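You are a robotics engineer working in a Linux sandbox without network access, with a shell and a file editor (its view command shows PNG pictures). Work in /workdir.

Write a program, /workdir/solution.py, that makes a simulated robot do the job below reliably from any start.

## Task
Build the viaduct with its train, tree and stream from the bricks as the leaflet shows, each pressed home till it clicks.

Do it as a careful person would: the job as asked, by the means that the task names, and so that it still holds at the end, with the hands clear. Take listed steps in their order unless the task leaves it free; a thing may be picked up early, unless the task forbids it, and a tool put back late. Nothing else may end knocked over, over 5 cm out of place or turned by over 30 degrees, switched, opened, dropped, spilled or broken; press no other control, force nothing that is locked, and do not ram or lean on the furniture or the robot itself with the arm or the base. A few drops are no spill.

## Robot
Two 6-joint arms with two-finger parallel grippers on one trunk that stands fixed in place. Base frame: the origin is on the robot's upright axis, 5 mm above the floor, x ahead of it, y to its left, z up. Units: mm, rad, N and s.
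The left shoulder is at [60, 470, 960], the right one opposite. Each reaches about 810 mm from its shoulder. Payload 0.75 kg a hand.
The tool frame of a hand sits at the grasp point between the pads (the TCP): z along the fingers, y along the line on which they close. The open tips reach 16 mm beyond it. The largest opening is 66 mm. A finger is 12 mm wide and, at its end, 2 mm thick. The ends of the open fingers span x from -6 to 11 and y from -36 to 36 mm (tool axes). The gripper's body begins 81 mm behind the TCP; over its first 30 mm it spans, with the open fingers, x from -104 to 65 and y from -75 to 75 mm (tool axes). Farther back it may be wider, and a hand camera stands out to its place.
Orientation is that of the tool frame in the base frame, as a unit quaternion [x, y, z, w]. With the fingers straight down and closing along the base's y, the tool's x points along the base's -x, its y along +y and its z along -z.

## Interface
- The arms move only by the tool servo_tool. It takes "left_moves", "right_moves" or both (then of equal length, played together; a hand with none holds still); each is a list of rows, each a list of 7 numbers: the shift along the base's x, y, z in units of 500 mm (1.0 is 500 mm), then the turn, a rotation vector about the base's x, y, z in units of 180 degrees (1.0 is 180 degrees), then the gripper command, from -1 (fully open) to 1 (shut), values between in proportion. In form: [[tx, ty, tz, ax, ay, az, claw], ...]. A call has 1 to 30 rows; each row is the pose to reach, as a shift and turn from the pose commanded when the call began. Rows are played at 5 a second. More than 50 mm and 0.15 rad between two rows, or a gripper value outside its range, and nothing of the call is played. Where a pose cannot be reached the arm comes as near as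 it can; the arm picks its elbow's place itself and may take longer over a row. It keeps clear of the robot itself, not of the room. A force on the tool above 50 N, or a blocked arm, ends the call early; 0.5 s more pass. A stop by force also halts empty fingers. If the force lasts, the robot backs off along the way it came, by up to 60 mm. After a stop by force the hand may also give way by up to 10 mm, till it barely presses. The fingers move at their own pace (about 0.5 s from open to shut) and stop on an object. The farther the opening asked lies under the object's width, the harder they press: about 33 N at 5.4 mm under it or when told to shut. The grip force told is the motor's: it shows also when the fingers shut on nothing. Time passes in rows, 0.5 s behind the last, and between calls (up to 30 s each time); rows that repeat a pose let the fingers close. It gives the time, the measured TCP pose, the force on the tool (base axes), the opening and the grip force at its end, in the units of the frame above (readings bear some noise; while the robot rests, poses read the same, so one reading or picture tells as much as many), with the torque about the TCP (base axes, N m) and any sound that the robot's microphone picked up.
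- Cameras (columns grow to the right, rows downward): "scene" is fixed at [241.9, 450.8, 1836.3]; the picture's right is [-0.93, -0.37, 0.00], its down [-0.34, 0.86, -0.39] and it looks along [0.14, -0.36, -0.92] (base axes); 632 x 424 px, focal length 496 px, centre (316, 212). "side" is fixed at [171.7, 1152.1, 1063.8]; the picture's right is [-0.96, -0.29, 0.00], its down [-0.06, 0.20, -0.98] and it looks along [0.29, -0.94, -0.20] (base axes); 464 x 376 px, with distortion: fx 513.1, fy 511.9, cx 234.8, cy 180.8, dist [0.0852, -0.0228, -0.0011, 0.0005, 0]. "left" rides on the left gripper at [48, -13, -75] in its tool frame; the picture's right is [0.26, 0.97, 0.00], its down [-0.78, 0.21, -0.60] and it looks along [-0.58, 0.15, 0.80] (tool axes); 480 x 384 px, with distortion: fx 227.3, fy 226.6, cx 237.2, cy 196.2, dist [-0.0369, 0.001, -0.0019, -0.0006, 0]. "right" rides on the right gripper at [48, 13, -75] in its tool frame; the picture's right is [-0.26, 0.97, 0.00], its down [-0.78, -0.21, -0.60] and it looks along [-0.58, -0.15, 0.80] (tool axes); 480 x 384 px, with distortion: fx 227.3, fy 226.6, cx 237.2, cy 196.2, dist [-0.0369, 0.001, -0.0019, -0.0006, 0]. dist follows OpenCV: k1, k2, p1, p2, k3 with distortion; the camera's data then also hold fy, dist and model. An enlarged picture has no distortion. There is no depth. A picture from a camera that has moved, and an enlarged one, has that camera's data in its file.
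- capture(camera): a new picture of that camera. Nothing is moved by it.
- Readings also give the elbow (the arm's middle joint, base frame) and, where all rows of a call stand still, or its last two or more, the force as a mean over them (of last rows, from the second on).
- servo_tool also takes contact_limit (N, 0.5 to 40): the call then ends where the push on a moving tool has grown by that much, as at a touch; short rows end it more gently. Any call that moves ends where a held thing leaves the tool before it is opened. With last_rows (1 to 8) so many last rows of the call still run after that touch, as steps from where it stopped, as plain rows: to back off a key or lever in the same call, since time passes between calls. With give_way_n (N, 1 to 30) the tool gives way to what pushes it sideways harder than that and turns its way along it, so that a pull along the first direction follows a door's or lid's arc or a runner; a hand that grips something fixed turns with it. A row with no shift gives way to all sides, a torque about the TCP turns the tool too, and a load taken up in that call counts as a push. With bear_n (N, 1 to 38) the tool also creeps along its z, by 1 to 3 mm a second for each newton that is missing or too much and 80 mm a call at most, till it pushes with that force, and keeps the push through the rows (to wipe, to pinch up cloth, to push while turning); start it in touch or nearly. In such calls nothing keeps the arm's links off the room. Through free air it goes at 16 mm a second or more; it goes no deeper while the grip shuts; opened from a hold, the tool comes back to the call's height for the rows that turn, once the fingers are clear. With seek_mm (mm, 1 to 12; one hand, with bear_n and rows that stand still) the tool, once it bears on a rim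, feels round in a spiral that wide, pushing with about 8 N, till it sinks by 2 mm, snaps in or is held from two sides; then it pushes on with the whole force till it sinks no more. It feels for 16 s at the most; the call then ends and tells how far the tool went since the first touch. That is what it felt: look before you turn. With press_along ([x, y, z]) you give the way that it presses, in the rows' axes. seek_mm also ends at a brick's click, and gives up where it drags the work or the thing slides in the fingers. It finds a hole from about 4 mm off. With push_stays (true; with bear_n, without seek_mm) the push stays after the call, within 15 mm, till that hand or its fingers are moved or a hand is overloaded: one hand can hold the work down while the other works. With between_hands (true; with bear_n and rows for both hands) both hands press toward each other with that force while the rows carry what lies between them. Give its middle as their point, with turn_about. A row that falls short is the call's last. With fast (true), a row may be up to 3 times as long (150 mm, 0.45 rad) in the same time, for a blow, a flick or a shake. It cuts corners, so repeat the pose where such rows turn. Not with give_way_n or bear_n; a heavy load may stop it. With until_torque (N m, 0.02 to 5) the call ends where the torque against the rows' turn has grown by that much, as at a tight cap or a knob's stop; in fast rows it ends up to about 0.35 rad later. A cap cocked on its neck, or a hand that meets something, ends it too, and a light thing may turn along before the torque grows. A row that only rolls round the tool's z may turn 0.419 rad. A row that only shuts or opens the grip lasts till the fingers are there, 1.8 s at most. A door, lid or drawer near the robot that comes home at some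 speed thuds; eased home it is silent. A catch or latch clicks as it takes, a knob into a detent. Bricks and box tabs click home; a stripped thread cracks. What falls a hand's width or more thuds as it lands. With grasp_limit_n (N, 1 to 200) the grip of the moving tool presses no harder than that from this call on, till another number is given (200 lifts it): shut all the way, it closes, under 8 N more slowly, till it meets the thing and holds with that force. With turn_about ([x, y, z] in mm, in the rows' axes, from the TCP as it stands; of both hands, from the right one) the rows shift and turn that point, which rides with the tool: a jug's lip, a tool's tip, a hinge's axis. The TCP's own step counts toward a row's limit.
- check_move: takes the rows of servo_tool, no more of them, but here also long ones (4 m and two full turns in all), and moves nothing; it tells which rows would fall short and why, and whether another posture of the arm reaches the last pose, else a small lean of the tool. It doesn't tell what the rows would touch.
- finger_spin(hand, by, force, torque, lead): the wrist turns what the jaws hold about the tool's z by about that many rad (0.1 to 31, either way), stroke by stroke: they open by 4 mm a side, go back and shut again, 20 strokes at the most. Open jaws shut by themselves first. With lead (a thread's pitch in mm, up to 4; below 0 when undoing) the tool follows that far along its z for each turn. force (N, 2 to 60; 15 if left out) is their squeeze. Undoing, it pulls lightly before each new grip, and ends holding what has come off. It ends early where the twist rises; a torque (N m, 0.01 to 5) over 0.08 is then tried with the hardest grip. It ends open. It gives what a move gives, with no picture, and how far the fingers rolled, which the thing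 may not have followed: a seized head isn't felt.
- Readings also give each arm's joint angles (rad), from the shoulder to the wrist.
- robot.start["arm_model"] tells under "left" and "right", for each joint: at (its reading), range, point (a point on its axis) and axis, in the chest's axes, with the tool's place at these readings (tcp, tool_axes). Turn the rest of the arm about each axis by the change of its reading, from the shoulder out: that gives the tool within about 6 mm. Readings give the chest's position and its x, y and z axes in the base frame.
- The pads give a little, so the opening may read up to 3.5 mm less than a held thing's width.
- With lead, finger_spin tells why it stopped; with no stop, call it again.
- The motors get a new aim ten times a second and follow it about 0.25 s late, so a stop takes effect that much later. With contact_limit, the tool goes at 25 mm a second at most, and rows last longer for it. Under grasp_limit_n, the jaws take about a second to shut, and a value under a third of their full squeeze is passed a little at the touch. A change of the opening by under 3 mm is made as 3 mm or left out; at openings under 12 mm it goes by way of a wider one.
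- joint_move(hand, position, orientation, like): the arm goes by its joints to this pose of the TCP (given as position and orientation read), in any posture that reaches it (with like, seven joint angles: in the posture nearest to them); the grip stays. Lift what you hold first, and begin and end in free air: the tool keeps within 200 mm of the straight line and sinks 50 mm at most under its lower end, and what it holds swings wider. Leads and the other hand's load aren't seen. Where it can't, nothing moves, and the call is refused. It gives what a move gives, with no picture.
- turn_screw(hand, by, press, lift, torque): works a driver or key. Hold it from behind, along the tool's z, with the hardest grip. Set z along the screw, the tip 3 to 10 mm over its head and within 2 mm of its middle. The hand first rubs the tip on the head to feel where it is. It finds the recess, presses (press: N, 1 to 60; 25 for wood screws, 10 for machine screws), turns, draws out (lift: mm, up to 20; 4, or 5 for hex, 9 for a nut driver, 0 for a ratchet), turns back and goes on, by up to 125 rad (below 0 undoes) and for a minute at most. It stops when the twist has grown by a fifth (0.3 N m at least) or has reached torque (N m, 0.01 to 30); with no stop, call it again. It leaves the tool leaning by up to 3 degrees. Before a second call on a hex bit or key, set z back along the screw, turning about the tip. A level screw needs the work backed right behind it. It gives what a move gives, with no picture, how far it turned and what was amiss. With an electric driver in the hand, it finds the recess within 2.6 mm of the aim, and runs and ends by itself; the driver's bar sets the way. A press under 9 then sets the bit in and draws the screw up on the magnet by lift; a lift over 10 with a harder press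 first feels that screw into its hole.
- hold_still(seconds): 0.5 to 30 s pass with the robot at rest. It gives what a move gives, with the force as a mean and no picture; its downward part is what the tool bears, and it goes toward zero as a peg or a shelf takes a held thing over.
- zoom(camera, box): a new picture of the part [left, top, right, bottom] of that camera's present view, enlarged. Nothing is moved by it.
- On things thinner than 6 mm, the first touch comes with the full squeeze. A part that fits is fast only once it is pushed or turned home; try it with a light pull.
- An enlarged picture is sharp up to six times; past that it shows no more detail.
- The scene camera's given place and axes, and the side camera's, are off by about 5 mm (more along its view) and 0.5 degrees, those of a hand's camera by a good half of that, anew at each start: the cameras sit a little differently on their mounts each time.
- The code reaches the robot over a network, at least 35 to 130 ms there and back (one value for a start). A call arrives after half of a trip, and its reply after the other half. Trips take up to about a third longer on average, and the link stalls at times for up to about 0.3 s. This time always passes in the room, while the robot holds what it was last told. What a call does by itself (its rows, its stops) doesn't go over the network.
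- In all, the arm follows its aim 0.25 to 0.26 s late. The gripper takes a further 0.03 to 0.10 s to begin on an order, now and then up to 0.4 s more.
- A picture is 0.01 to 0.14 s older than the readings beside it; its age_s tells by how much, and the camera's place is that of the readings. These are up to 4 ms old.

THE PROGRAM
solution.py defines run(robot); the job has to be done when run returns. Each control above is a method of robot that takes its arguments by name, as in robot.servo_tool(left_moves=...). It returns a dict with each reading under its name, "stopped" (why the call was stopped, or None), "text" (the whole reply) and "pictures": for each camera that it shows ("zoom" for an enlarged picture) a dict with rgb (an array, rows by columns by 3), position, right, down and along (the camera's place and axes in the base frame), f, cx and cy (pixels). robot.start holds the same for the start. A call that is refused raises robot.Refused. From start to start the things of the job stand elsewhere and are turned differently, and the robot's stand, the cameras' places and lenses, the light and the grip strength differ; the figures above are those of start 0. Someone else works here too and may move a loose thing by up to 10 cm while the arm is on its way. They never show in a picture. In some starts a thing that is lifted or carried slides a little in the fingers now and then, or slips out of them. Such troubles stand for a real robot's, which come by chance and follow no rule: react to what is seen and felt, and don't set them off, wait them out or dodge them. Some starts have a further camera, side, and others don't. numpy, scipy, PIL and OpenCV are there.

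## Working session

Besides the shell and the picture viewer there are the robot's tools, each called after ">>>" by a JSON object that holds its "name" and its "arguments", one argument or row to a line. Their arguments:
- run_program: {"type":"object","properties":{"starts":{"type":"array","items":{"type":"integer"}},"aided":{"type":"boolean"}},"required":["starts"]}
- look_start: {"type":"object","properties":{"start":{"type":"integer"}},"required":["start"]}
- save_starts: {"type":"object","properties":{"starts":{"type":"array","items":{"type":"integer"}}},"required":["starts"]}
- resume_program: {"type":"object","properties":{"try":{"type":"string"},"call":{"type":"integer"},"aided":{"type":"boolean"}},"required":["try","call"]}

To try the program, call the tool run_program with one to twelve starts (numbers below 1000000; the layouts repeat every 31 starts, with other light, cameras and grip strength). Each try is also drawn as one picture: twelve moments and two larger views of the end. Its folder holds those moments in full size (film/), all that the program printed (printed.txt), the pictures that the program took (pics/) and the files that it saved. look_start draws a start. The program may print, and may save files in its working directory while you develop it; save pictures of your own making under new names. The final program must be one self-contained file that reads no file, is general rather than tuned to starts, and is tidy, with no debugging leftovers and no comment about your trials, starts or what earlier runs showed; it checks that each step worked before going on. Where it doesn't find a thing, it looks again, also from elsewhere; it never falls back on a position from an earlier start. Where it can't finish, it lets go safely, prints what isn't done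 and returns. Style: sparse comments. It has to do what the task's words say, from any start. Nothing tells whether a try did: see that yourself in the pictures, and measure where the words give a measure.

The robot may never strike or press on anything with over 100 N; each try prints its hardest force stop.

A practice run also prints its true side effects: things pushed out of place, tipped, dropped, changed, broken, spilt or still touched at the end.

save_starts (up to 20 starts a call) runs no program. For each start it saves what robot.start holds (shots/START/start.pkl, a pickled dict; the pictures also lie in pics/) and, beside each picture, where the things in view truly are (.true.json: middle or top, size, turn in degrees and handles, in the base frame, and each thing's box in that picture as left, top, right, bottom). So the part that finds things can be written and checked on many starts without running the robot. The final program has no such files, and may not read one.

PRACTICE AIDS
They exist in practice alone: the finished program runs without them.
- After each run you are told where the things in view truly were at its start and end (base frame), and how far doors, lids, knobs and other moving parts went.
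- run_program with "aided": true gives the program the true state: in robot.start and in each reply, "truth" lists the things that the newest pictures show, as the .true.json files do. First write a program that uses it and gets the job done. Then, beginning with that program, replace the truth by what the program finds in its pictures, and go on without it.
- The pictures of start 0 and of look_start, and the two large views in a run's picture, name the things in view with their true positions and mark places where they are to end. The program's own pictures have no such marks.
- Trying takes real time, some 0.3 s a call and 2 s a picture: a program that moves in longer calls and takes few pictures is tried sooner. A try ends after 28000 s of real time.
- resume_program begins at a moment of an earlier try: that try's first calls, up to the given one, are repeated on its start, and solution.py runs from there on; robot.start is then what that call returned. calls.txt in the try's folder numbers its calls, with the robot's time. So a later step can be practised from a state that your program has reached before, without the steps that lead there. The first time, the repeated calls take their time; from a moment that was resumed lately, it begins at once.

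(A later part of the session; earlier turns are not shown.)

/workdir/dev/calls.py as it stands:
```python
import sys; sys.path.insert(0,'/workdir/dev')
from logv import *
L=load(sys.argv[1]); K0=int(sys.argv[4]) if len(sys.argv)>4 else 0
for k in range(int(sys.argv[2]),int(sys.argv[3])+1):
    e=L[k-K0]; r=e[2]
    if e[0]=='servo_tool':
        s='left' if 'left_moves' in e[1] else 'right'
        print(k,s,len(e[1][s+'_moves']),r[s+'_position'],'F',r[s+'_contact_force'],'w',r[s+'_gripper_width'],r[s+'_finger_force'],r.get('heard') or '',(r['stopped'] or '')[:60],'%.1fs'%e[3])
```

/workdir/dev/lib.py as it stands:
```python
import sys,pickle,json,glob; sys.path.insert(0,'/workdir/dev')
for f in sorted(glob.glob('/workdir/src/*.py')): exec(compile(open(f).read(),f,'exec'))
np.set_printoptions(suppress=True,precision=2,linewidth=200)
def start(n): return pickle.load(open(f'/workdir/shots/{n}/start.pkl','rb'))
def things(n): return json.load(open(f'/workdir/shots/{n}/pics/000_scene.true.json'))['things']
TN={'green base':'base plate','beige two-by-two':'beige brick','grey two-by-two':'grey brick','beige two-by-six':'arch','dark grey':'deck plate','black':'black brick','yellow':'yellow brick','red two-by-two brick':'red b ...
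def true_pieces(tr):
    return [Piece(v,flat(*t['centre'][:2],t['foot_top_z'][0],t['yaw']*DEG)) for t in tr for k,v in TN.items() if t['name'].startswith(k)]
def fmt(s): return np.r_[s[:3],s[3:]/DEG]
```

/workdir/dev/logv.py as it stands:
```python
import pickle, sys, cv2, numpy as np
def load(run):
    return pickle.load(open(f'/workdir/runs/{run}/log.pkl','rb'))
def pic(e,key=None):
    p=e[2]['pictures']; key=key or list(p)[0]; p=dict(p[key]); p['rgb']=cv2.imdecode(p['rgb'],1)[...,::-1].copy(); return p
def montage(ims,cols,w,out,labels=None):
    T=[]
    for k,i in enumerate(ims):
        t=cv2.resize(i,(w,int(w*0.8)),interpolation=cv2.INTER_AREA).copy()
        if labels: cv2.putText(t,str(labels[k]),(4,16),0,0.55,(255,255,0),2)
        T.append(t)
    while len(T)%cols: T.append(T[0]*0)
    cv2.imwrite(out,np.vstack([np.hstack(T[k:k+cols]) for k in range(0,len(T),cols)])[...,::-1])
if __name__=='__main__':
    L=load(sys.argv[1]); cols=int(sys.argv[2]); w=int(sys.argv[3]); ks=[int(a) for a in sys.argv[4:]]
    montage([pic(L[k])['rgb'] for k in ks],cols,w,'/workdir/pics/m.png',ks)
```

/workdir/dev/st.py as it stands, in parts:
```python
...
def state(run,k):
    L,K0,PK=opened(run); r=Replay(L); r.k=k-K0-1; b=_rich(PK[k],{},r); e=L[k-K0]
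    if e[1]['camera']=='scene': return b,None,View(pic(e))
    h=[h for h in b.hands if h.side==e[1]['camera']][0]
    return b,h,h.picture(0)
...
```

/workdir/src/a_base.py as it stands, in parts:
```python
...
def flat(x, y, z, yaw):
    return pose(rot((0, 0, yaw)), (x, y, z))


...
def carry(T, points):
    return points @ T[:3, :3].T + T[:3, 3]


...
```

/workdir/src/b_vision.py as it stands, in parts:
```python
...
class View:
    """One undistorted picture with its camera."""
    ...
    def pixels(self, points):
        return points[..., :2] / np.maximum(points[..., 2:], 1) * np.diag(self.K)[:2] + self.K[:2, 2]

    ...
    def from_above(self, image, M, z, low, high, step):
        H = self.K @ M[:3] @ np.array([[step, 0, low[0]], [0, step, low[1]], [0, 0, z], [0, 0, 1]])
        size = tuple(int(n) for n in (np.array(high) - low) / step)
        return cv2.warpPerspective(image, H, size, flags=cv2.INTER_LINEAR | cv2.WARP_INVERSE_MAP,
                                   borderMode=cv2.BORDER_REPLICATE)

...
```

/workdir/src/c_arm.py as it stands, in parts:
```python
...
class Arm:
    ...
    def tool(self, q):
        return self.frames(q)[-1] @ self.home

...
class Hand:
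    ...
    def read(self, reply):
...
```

View /workdir/pics/m.png

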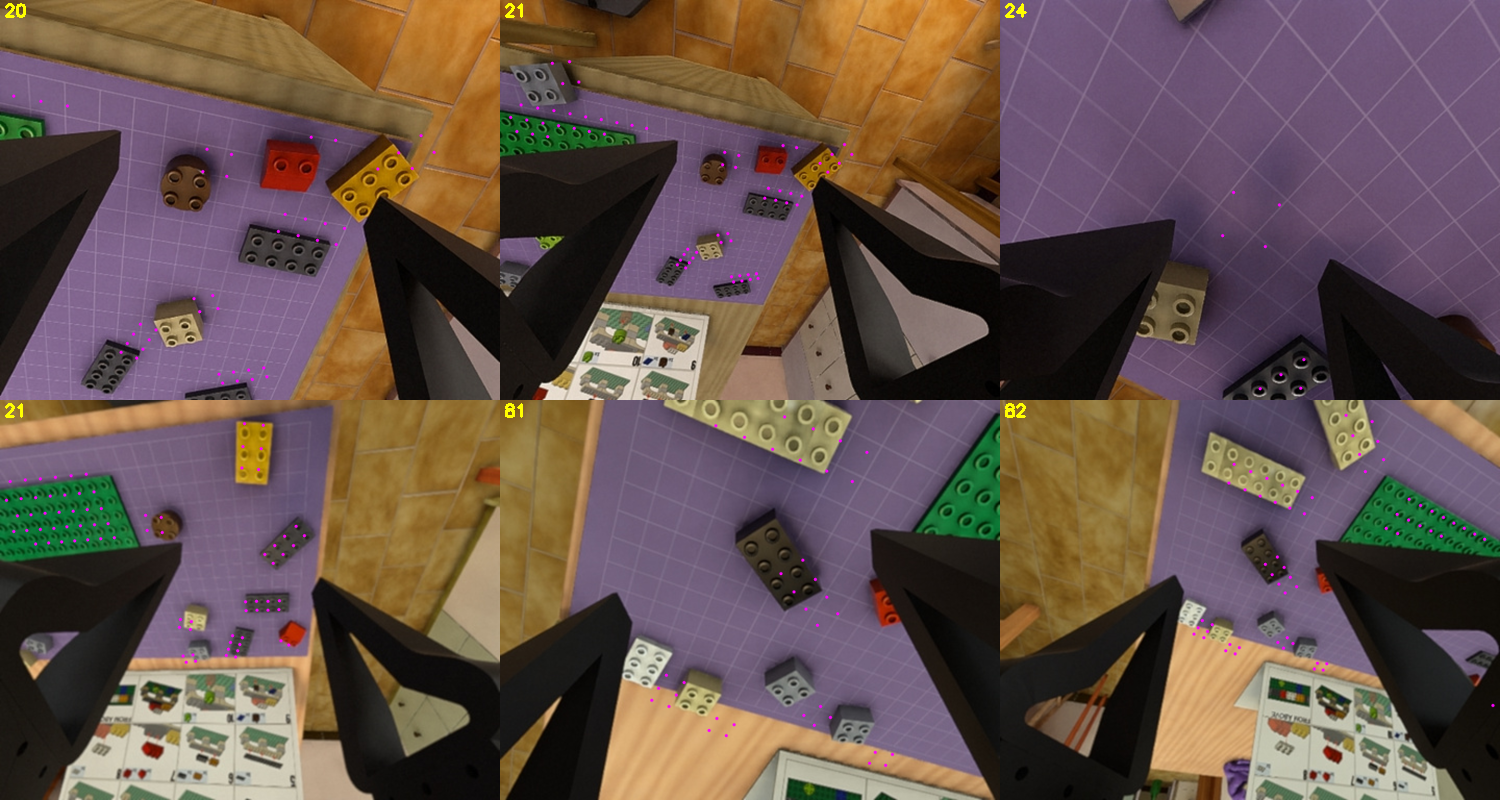

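```bash
cd /workdir && cat > dev/truth.py <<'E'
# truth.py RUN a b : things whose true pose changed between pictures
import sys; sys.path.insert(0,'/workdir/dev')
from logv import *
L=load(sys.argv[1]); a,b=int(sys.argv[2]),int(sys.argv[3]); seen=[]
for k,e in enumerate(L[:b+1]):
    for t in e[2].get('truth') or []:
        c=np.array(t['centre'],float)
        if not any(n==t['name'] and np.abs(c-p).max()<2.5 for n,p in seen):
            seen.append((t['name'],c))
            if k>=a: print(k,e[1].get('camera'),t['name'][:22],c.round(1),t.get('yaw'),t.get('foot_top_z'))
E
python3 dev/truth.py 020_start33 1 42; python3 - <<'E'
import sys; sys.path.insert(0,'/workdir/dev')
from logv import *
import glob
L=load('020_start33'); print(L[23][2]['text'][:900]); print([ (e[0],e[2]['time_s']) for e in L[18:28]]); F=sorted(glob.glob('/workdir/runs/020_start33/film/*'))[:3]; print(F)
montage([cv2.imread(f)[...,::-1] for f in F],3,520,'/workdir/pics/m.png')
E
```

```text
23 None beige two-by-two brick [518. 487. 757.] 23.0 [745.0, 769.0]
23 None grey two-by-two brick [207. 365.  52.] 70.0 [29.0, 76.0]
24 left grey two-by-two brick [221. 414.  31.] 10.0 [9.0, 53.0]
25 None grey two-by-two brick [370. 909.  14.] 105.0 [2.0, 26.0]
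time_s: 23.5
left_position: [512.5, 432.2, 811.1]
left_orientation: [0.826, -0.564, 0.03, 0.001]
left_contact_force: [-6.3, 0.9, 1.2]
left_torque: [0.05, -0.07, 0.0]
left_gripper_width: 46.0
left_finger_force: 0.0
left_joint angles: [0.068, 0.529, 0.0, 1.681, 0.042, 0.881, 1.986]
left_elbow: [262.0, 455.9, 1189.0]
right_position: [50.3, -247.4, 1027.5]
right_orientation: [-0.706, 0.708, 0.0, 0.001]
right_contact_force: [0.3, 3.8, 2.2]
right_torque: [-0.16, 0.01, 0.01]
right_gripper_width: 66.0
right_finger_force: 0.1
right_joint angles: [1.616, -0.449, 0.0, 2.115, -0.002, 1.473, 0.047]
right_elbow: [63.0, -545.9, 1256.1]
left joints allow a turn about the tool's z of: [5.061, -1.047]
chest position: [0.1, 0.1, 959.9]
chest axes: [[1.0, 0.0, 0.0], [0.0, 1.0, 0.0], [0.0, 0.0, 1.0]]
heard: thudTraceback (most recent call last):
  File "<stdin>", line 4, in <module>
KeyError: 'time_s'
```

View /workdir/pics/m.png

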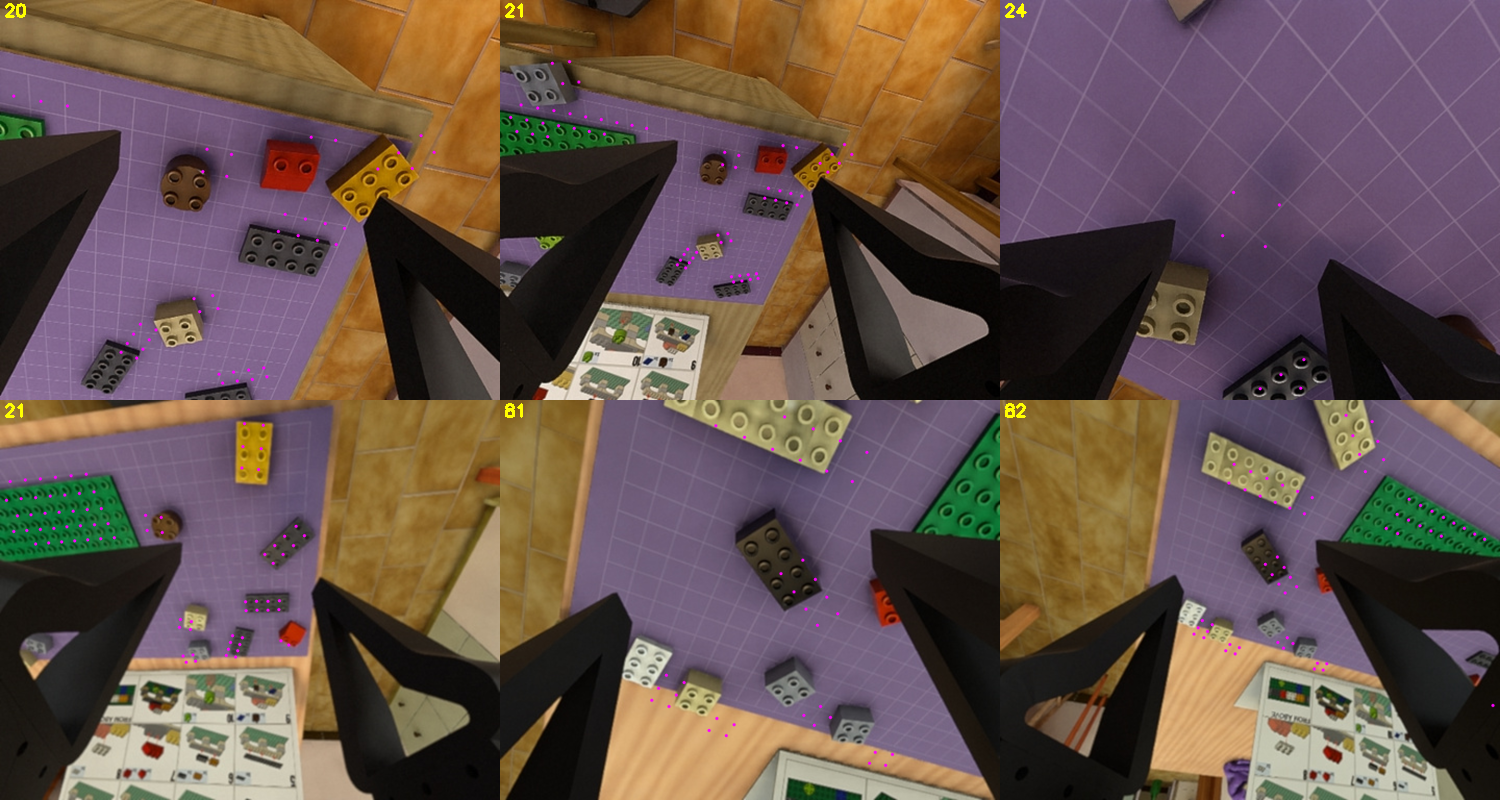

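```bash
cd /workdir && python3 - <<'E'
exec(open('/workdir/dev/st.py').read())
L=load('020_start33')
for k in (0,1,4,5,18,19,21,22,23):
    print(k,L[k][0],L[k][2].get('time_s'),[(t['centre'],t['yaw'],t['foot_top_z']) for t in L[k][2].get('truth',[]) if t['name'].startswith('grey') and t['centre'][0]<400])
b,h,v=state('020_start33',22); T=h.arm.tool(h.command); print((T[:3,3]+500*np.array(L[23][1]['left_moves'])[::2,:3]).round().tolist())
F=sorted(glob.glob('/workdir/runs/020_start33/film/*'))[:3]; print(F)
E
python3 dev/truth.py 020_start61 80 165; awk '/^#122 ==/{f=1} /^#165/{f=0} f' runs/020_start61/trace.txt | cut -c1-130; python3 dev/calls.py 020_start61 146 156
```

```text
0 start 0.0 [([322.0, 266.0, 757.0], 13.0, [745.0, 769.0])]
1 joint_move 0.8 [([322.0, 266.0, 757.0], 13.0, [745.0, 769.0])]
4 servo_tool 8.4 [([322.0, 266.0, 757.0], 13.0, [745.0, 769.0])]
5 capture None [([322.0, 266.0, 757.0], 13.0, [745.0, 769.0])]
18 zoom None [([322.0, 266.0, 757.0], 13.0, [745.0, 769.0])]
19 servo_tool 18.5 [([322.0, 266.0, 757.0], 13.0, [745.0, 769.0])]
21 zoom None [([322.0, 266.0, 757.0], 13.0, [745.0, 769.0])]
22 zoom None [([322.0, 266.0, 757.0], 13.0, [745.0, 769.0])]
23 servo_tool 23.5 [([207.0, 365.0, 52.0], 70.0, [29.0, 76.0])]
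[[335.0, 441.0, 918.0], [362.0, 439.0, 912.0], [388.0, 437.0, 903.0], [415.0, 435.0, 892.0], [440.0, 434.0, 879.0], [464.0, 433.0, 864.0], [487.0, 433.0, 846.0], [509.0, 433.0, 826.0], [518.0, 433.0, 817.0]]
['/workdir/runs/020_start33/film/00_0s.png', '/workdir/runs/020_start33/film/01_18s.png', '/workdir/runs/020_start33/film/02_32s.png']
83 None beige two-by-two brick [320. 375. 758.] -74.0 [746.0, 770.0]
93 None grey two-by-two brick [517. 316. 789.] -93.0 [777.0, 800.0]
94 None grey two-by-two brick [373. 190. 803.] -164.0 [791.0, 815.0]
96 None grey two-by-two brick [372. 190. 788.] -164.0 [776.0, 800.0]
98 None grey two-by-two brick [372. 191. 785.] -164.0 [773.0, 797.0]
100 None grey two-by-two brick [372. 192. 782.] -164.0 [770.0, 794.0]
105 left beige two-by-two brick [320. 372. 758.] -74.0 [746.0, 770.0]
105 left grey two-by-two brick [374. 189. 782.] -164.0 [770.0, 794.0]
110 None beige two-by-two brick [376. 186. 758.] 107.0 [746.0, 770.0]
110 None beige two-by-two brick [348. 278. 758.] 17.0 [746.0, 770.0]
110 None grey two-by-two brick [376. 186. 781.] -163.0 [769.0, 793.0]
112 None grey two-by-two brick [375. 187. 778.] -163.0 [766.0, 790.0]
127 None grey two-by-two brick [285. 229. 788.] -165.0 [770.0, 805.0]
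128 None grey two-by-two brick [350. 276. 799.] 106.0 [782.0, 816.0]
130 None grey two-by-two brick [349. 274. 786.] 106.0 [768.0, 804.0]
140 None grey two-by-two brick [373. 190. 777.] -164.0 [766.0, 789.0]
140 None grey two-by-two brick [348. 274. 782.] 106.0 [766.0, 799.0]
142 None green base plate [359. 291. 745.] 106.0 [740.0, 751.0]
142 None beige two-by-two brick [370. 194. 758.] 106.0 [746.0, 770.0]
142 None beige two-by-two brick [317. 378. 758.] -74.0 [746.0, 770.0]
142 None beige two-by-two brick [344. 286. 758.] 16.0 [746.0, 770.0]
142 None grey two-by-two brick [370. 194. 777.] -164.0 [766.0, 789.0]
142 None grey two-by-two brick [347. 278. 783.] 106.0 [766.0, 800.0]
144 None green base plate [357. 295. 745.] 105.0 [740.0, 751.0]
144 None beige two-by-two brick [366. 198. 758.] 105.0 [746.0, 770.0]
144 None beige two-by-two brick [316. 383. 758.] -75.0 [746.0, 770.0]
144 None beige two-by-two brick [341. 291. 758.] 15.0 [746.0, 770.0]
144 None grey two-by-two brick [366. 198. 777.] -165.0 [766.0, 789.0]
144 None grey two-by-two brick [344. 282. 783.] 104.0 [766.0, 800.0]
148 None green base plate [354. 300. 745.] 104.0 [740.0, 751.0]
148 None beige two-by-two brick [362. 203. 758.] 104.0 [746.0, 770.0]
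148 None beige two-by-two brick [314. 388. 758.] -76.0 [746.0, 770.0]
148 None beige two-by-two brick [338. 296. 758.] 14.0 [746.0, 770.0]
148 None grey two-by-two brick [362. 203. 777.] -166.0 [766.0, 789.0]
148 None grey two-by-two brick [344. 285. 821.] 104.0 [804.0, 838.0]
149 None grey two-by-two brick [339. 289. 825.] 105.0 [808.0, 842.0]
150 None grey two-by-two brick [279. 226. 757.] -165.0 [742.0, 771.0]
151 None grey two-by-two brick [278. 226. 751.] -163.0 [736.0, 766.0]
152 None grey two-by-two brick [246. 211.  16.] 154.0 [-3.0, 34.0]
#122 == ('grey brick', 7) t=127 real=341
#124   sight grey brick [ 0.6  0.  -0.3] hand [ 0.3  0.1 -0. ]
#124 lift left grey brick cost 1.2 [282. 231.] -164 lean -12 -> [349. 285. 764.]
#125   reach [-0.2  0.8  0.4]
#129   off [ 1.58 -0.94 22.39  0.98 -2.68 -0.53] hold [-2.  -0.1 10.3] sh 0.71 base [364.9 289.2] F 2.9
#131   off [ 1.03  0.01  9.11 -1.14 -5.78 -0.78] hold [-0.1  0.4 10.3] sh 0.62 base [364.9 289.5] F 1.9
#133   off [-1.22 -1.54  7.68 -2.63  3.34  2.78] hold [-0.7  1.1  9.5] sh 0.67 base [364.3 290.3] F 7.3
#135   off [-2.46 -1.12  8.62  1.21  1.82 -0.02] hold [-1.2  0.9  9.2] sh 0.71 base [364.1 290.2] F 22.0
#137   off [-2.27 -1.56  7.47 -1.42 -0.69  0.12] hold [-1.6  1.4  9.5] sh 0.61 base [364.3 290.2] F 25.8
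#139   off [-3.76 -0.8   7.66  1.82  3.01 -1.53] hold [-2.5  0.8  8.9] sh 0.63 base [364.2 290.3] F 26.9
#141   off [-4.31 -1.34  6.28 -2.57 -0.47  0.42] hold [-3.3  1.7  9.2] sh 0.68 base [363.5 291.6] F 24.3
#143   off [-4.72 -1.95  7.22 -1.25  0.83  1.45] hold [-3.6  2.   8.5] sh 0.72 base [361.8 294.8] F 24.7
#145   off [-5.11 -2.22  8.55 -0.57  0.05  0.14] hold [-3.4  2.1  7.1] sh 0.65 base [359.7 298.6] F 24.2
#147   off [-9.43 -2.37  9.95 -0.59 11.54 -0.61] hold [-7.1  2.3  4.5] sh 0.75 base [359.3 300.2] F 28.1
#147 TROUBLE something is in the way
#152   ! thud None
#170 survey 14 of 15 table 738.1 [355. 305.]
#170 == ('grey brick', 7) t=165 real=450
#173   sight grey brick [-1.  -0.6 -0.2] hand [1.3 0.  0.1]
#173 lift left grey brick cost 2.0 [588. 335.] -20 lean -12 -> [340. 301. 764.]
#174   reach [ 0.7 -0.6  1.6]
#179   off [ 1.87  1.35 23.96  0.54 -0.25  0.1 ] hold [-3.1  0.  11. ] sh 0.93 base [355.7 304.1] F -0.2
#181   off [ 0.18  0.72  9.18  0.18 -0.05 -0.13] hold [-3.2 -0.  11. ] sh 1.00 base [355.9 304.2] F 2.0
#183   off [ 1.19  1.14  6.39  0.36 -1.33 -0.57] hold [-2.7 -0.1 10.6] sh 0.84 base [355.8 304.3] F 0.7
#185   off [-1.55  0.19  4.34 -0.74  1.4   0.65] hold [-3.1  0.  11.1] sh 0.96 base [355.9 304.3] F 16.2
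#187   off [ 1.99  2.23  3.92  0.71 -0.2   0.  ] hold [-3.1 -0.1 11. ] sh 1.00 base [355.8 304.1] F 11.1
#189   off [ 1.46  1.01  4.2   0.61 -0.8  -0.28] hold [-2.6 -0.2 10.8] sh 0.85 base [355.9 304.1] F 12.6
#191   off [-2.07 -0.5   4.88  0.94  1.2   0.8 ] hold [-2.9 -0.7 10.7] sh 0.92 base [356.7 303.6] F 14.2
#193   off [-2.08 -2.49  4.71 -2.27  0.21 -0.65] hold [-3.  -0.1 11.1] sh 0.93 base [356.7 303.9] F 11.6
#195   off [ 1.71  1.83  3.99  0.31 -0.4  -0.43] hold [-3.  -0.1 10.9] sh 1.00 base [356.8 303.9] F 12.2
#197   off [ 1.66  1.25  4.02  0.33 -0.58 -0.3 ] hold [-2.9 -0.2 10.9] sh 1.00 base [357.3 303.4] F 13.8
#199   off [ 0.54  0.64  4.   -0.28  0.38  0.47] hold [-3.1 -0.1 10.8] sh 0.98 base [357.7 303.4] F 12.7
#201   off [ 0.55  0.63  3.81  0.38 -0.19 -0.14] hold [-3.1 -0.1 10.9] sh 0.97 base [357.7 303.4] F 11.7
#203   off [-0.19  0.06  2.78  0.26  0.15  0.04] hold [-3.1 -0.1 10.8] sh 0.98 base [357.5 303.4] F 7.4
#204   ! click None
#204   press 18.8 1
#207   gap 0.00 sh 1.00
#207 == ('grey brick', 13) t=212 real=551
#207 TROUBLE none is seen within reach
#226 survey 13 of 14 table 738.1 [357. 305.]
#226 == ('grey brick', 13) t=217 real=568
#226 TROUBLE none is seen within reach
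#242 survey 13 of 14 table 738.1 [357. 305.]
#242 == ('grey brick', 13) t=217 real=584
#242 TROUBLE none is seen within reach
#258 survey 13 of 14 table 738.1 [357. 305.]
#258 == ('grey brick', 13) t=217 real=600
#258 TROUBLE none is seen within reach
#274 survey 13 of 14 table 738.1 [357. 305.]
#274 == ('grey brick', 13) t=217 real=615
#274 TROUBLE none is seen within reach
#274 Traceback (most recent call last):
  File "solution.py", line 1159, in persist
    if action():
       ~~~~~~^^
  File "solution.py", line 1454, in g
    r = f(self, *a, **k)
  File "solution.py", line 1184, in bring
    move, purpose = self.choose()
                    ~~~~~~~~~~~^^
  File "solution.py", line 1180, in choose
    raise Trouble("none is seen within reach")
<run_path>.Trouble: none is seen within reach

During handling of the above exception, another exception occurred:

Traceback (most recent call last):
  File "solution.py", line 1513, in run
    else: _run(SPY)
          ~~~~^^^^^
  File "solution.py", line 1420, in run
    builder.build()
    ~~~~~~~~~~~~~^^
  File "solution.py", line 1153, in build
    self.persist(self.bring, f"setting the {name} in place")
    ~~~~~~~~~~~~^^^^^^^^^^^^^^^^^^^^^^^^^^^^^^^^^^^^^^^^^^^^
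  File "solution.py", line 1163, in persist
    self.recover()
    ~~~~~~~~~~~~^^
  File "solution.py", line 1520, in _r
    if NREC[0]>5: raise RuntimeError('too many troubles')
                  ^^^^^^^^^^^^^^^^^^^^^^^^^^^^^^^^^^^^^^^
RuntimeError: too many troubles

#274 END real=615
146 left 3 [347.5, 282.7, 797.1] F [-2.1, -0.8, 28.1] w 30.5 32.8   5.4s
148 left 4 [347.4, 283.4, 835.4] F [-0.3, -0.2, -3.3] w 30.5 32.8   3.9s
150 left 16 [282.6, 229.5, 769.3] F [-1.2, 0.8, 2.0] w 30.5 32.8   5.4s
151 left 3 [282.0, 229.2, 763.4] F [-5.8, 6.1, 16.2] w 30.5 32.6   4.1s
152 left 1 [284.3, 229.0, 759.7] F [-2.9, 1.8, 2.1] w 46.5 0.2 thud  2.3s
153 left 4 [283.8, 229.3, 802.1] F [4.1, -1.7, -3.7] w 46.5 0.1   1.5s
154 left 18 [51.9, 246.5, 1030.5] F [-0.4, -4.3, 1.2] w 66.0 0.0   4.1s
```

```bash
cd /workdir && python3 - <<'E'
exec(open('/workdir/dev/st.py').read())
L=load('020_start61')
for k in (0,123,125,126,127):
    print(k,L[k][0],L[k][2].get('left_gripper_width'),L[k][2].get('left_contact_force'),[(t['centre'],t['yaw'],t['foot_top_z']) for t in L[k][2].get('truth',[]) if t['name'].startswith('grey') and t['centre'][0]<300])
for n in range(31):
    T=things(n); z=T[0]['foot_top_z'][0]
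    for t in T:
        a,b=t['foot_top_z']
        if abs(a-z)>1 or min(abs(b-a-23.5),abs(b-a-10.7))>1.3: print(n,t['name'],t['centre'],a,b,z)
E
python3 dev/st.py 500 020_start61 124 129 135
```

```text
0 start 66.0 [-0.4, -0.4, 0.8] [([292.0, 231.0, 752.0], -164.0, [740.0, 763.0])]
123 servo_tool 46.0 [1.0, -0.5, 1.5] [([285.0, 228.0, 749.0], -165.0, [732.0, 767.0])]
125 servo_tool 46.0 [0.9, -0.7, 1.7] [([285.0, 228.0, 749.0], -165.0, [732.0, 767.0])]
126 servo_tool 30.5 [1.0, 0.0, 5.8] [([285.0, 229.0, 749.0], -165.0, [732.0, 767.0])]
127 servo_tool 30.5 [-0.6, 0.7, -4.5] [([285.0, 229.0, 788.0], -165.0, [770.0, 805.0])]
```

View /workdir/pics/m.png

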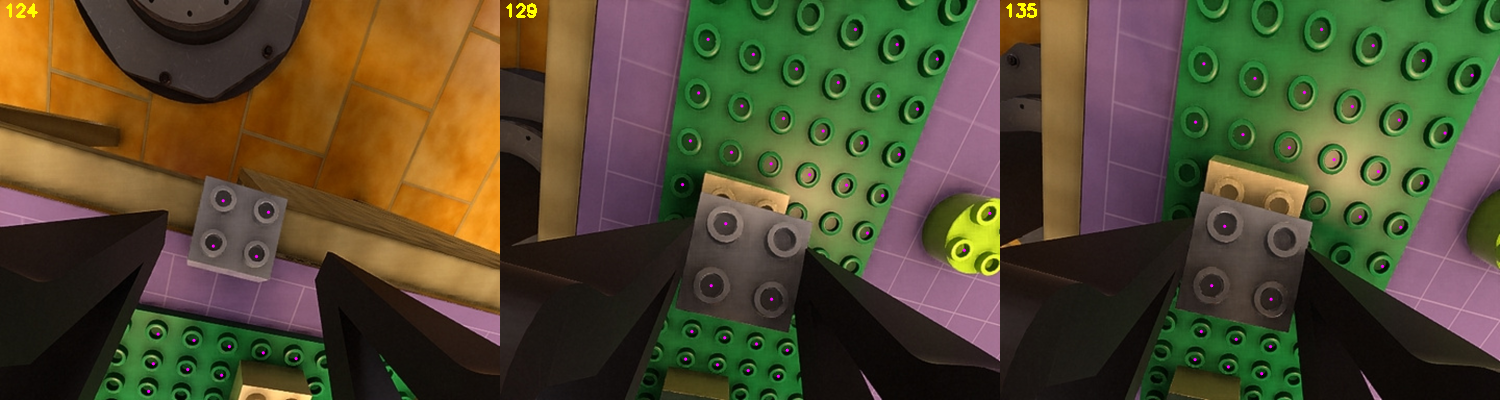

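```bash
cd /workdir && python3 dev/truth.py 020_start61 1 24 | head; python3 - <<'E'
exec(open('/workdir/dev/st.py').read())
ims=[];lab=[]
for run,P in (('020_start61',(292,231,752)),('020_start33',(322,266,757))):
    L=load(run); print([(k,e[0],e[2].get('time_s')) for k,e in enumerate(L[:24]) if e[2].get('time_s')], list(L[0][2]['pictures']))
    n=0
    for k,e in enumerate(L[:23]):
        for key in e[2]['pictures']:
            if key=='scene' : continue
            v=View(pic(e,key)); c=carry(inv(v.T),np.array(P,float)); u=v.pixels(c)
            if c[2]>0 and (u>20).all() and (u<v.size-20).all() and v.K[0,0]/c[2]>.45:
                r=int(55*v.K[0,0]/c[2]); ims.append(cv2.resize(cv2.getRectSubPix(v.rgb,(int(2.5*r),2*r),tuple(u)),(400,320),interpolation=cv2.INTER_CUBIC)); lab.append('%s %d %s'%(run[-2:],k,e[1].get('camera',key)))
montage(ims,4,360,'/workdir/pics/m.png',lab)
E
```

```text
[(1, 'joint_move', 0.9), (2, 'servo_tool', 4.3), (3, 'joint_move', 5.1), (4, 'servo_tool', 8.6), (21, 'servo_tool', 20.3)] ['scene', 'right', 'left', 'side']
[(1, 'joint_move', 0.8), (2, 'servo_tool', 4.2), (3, 'joint_move', 5.0), (4, 'servo_tool', 8.4), (19, 'servo_tool', 18.5), (23, 'servo_tool', 23.5)] ['scene', 'right', 'left', 'side']
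```

View /workdir/pics/m.png

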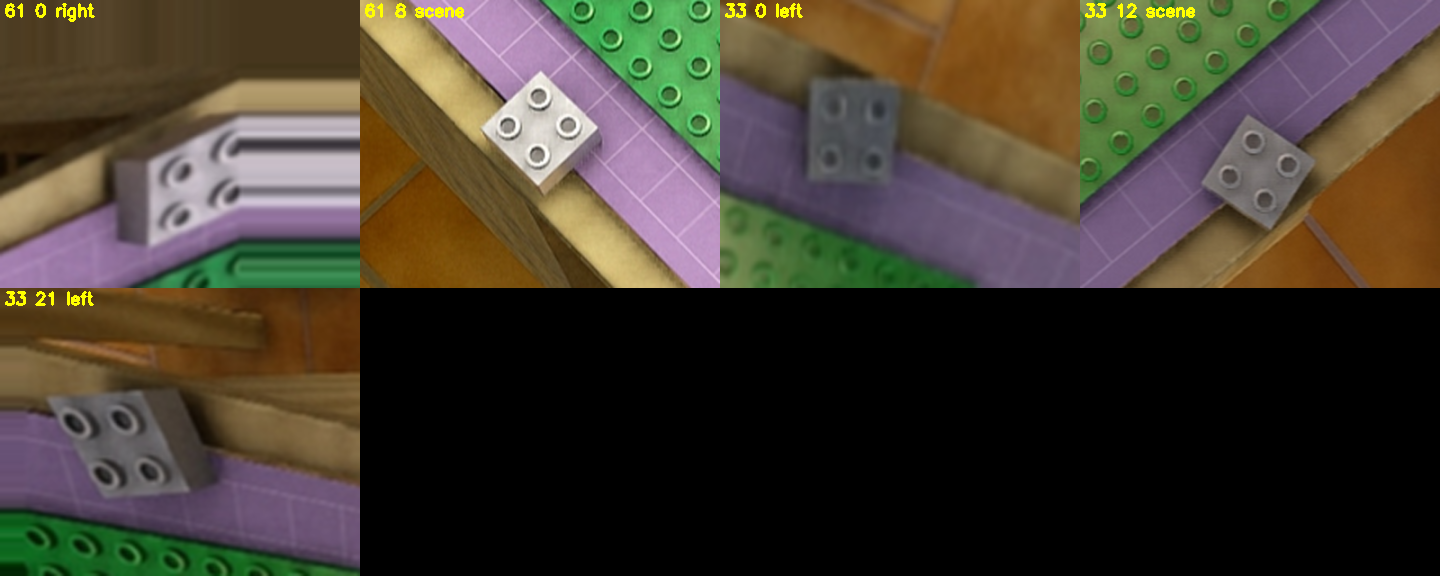

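```bash
cd /workdir && python3 - <<'E'
exec(open('/workdir/dev/st.py').read())
L=load('020_start61'); last=None
for k in range(125):
    g=[(t['centre'],t['yaw'],t['foot_top_z']) for t in L[k][2].get('truth',[]) if t['name'].startswith('grey') and t['centre'][0]<300]
    if g and g!=last: print(k,L[k][0],L[k][2].get('time_s'),L[k][2].get('left_position'),g); last=g
print([ (k,L[k][2].get('time_s')) for k in range(20,36) if L[k][2].get('time_s')])
print(json.load(open('/workdir/shots/30/pics/000_scene.true.json')).keys(), things(30)[5])
ims=[]
for n in range(31):
    v=View(start(n)['pictures']['scene']); T=true_pieces(things(n)); F=T[0].T
    if F[1,0]<0: F=F@flat(0,0,0,np.pi)
    im=np.ascontiguousarray(v.from_above(v.rgb,inv(v.T)@F,0,np.array([-400,20]),np.array([400,130]),1.6)[:,::-1]); cv2.putText(im,str(n),(2,14),0,.5,(255,255,255),2); ims.append(im)
    e=[(p.name[:5],(inv(F)@p.T)[:2,3].round().tolist()) for p in T[1:] if (inv(F)@p.T)[1,3]>62]
    if e: print(n,e)
ims+=[ims[0]*0]*2
cv2.imwrite('/workdir/pics/m.png',np.vstack([np.hstack(ims[k:k+3]) for k in range(0,33,3)])[...,::-1])
E
```

```text
0 start 0.0 [418.4, 387.3, 1005.5] [([292.0, 231.0, 752.0], -164.0, [740.0, 763.0])]
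28 servo_tool 26.2 [389.5, 501.7, 764.7] [([285.0, 228.0, 749.0], -165.0, [732.0, 767.0])]
[(21, 20.3), (25, 23.3), (27, 24.7), (28, 26.2), (29, 27.4), (30, 30.6), (32, 32.0), (34, 33.5)]
dict_keys(['time_s', 'things']) {'name': 'grey two-by-two brick', 'centre': [292.0, 231.0, 752.0], 'size': [32.0, 32.0, 23.0], 'yaw': -164.0, 'tilt': 0, 'foot_top_z': [740.0, 763.0], 'box': [320, 259, 339, 279]}
1 [('arch', [-175.0, 110.0]), ('arch', [-316.0, 162.0])]
2 [('grey ', [39.0, 83.0])]
3 [('grey ', [-365.0, 88.0])]
4 [('arch', [-341.0, 99.0]), ('arch', [-227.0, 80.0])]
5 [('black', [-302.0, 70.0])]
6 [('yello', [149.0, 91.0])]
7 [('grey ', [3.0, 84.0]), ('red b', [-294.0, 85.0])]
8 [('red s', [207.0, 71.0])]
9 [('red s', [172.0, 75.0])]
10 [('deck ', [285.0, 63.0]), ('yello', [199.0, 167.0]), ('red s', [155.0, 132.0])]
11 [('beige', [-284.0, 77.0])]
13 [('beige', [103.0, 203.0]), ('grey ', [95.0, 120.0]), ('deck ', [63.0, 286.0]), ('deck ', [233.0, 131.0]), ('deck ', [261.0, 283.0]), ('yello', [-24.0, 280.0]), ('red s', [33.0, 226.0])]
14 [('beige', [-341.0, 104.0]), ('arch', [-17.0, 110.0]), ('deck ', [129.0, 98.0]), ('black', [-260.0, 79.0]), ('yello', [251.0, 82.0])]
15 [('beige', [26.0, 85.0]), ('deck ', [102.0, 181.0]), ('deck ', [-86.0, 286.0]), ('deck ', [185.0, 212.0]), ('yello', [153.0, 280.0]), ('red s', [-115.0, 162.0])]
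16 [('arch', [-255.0, 76.0])]
18 [('beige', [-304.0, 74.0])]
25 [('arch', [-297.0, 81.0])]
26 [('arch', [-210.0, 63.0])]
27 [('deck ', [214.0, 69.0])]
28 [('arch', [-244.0, 77.0]), ('yello', [278.0, 77.0])]
29 [('beige', [97.0, 77.0])]
30 [('grey ', [-32.0, 85.0])]
```

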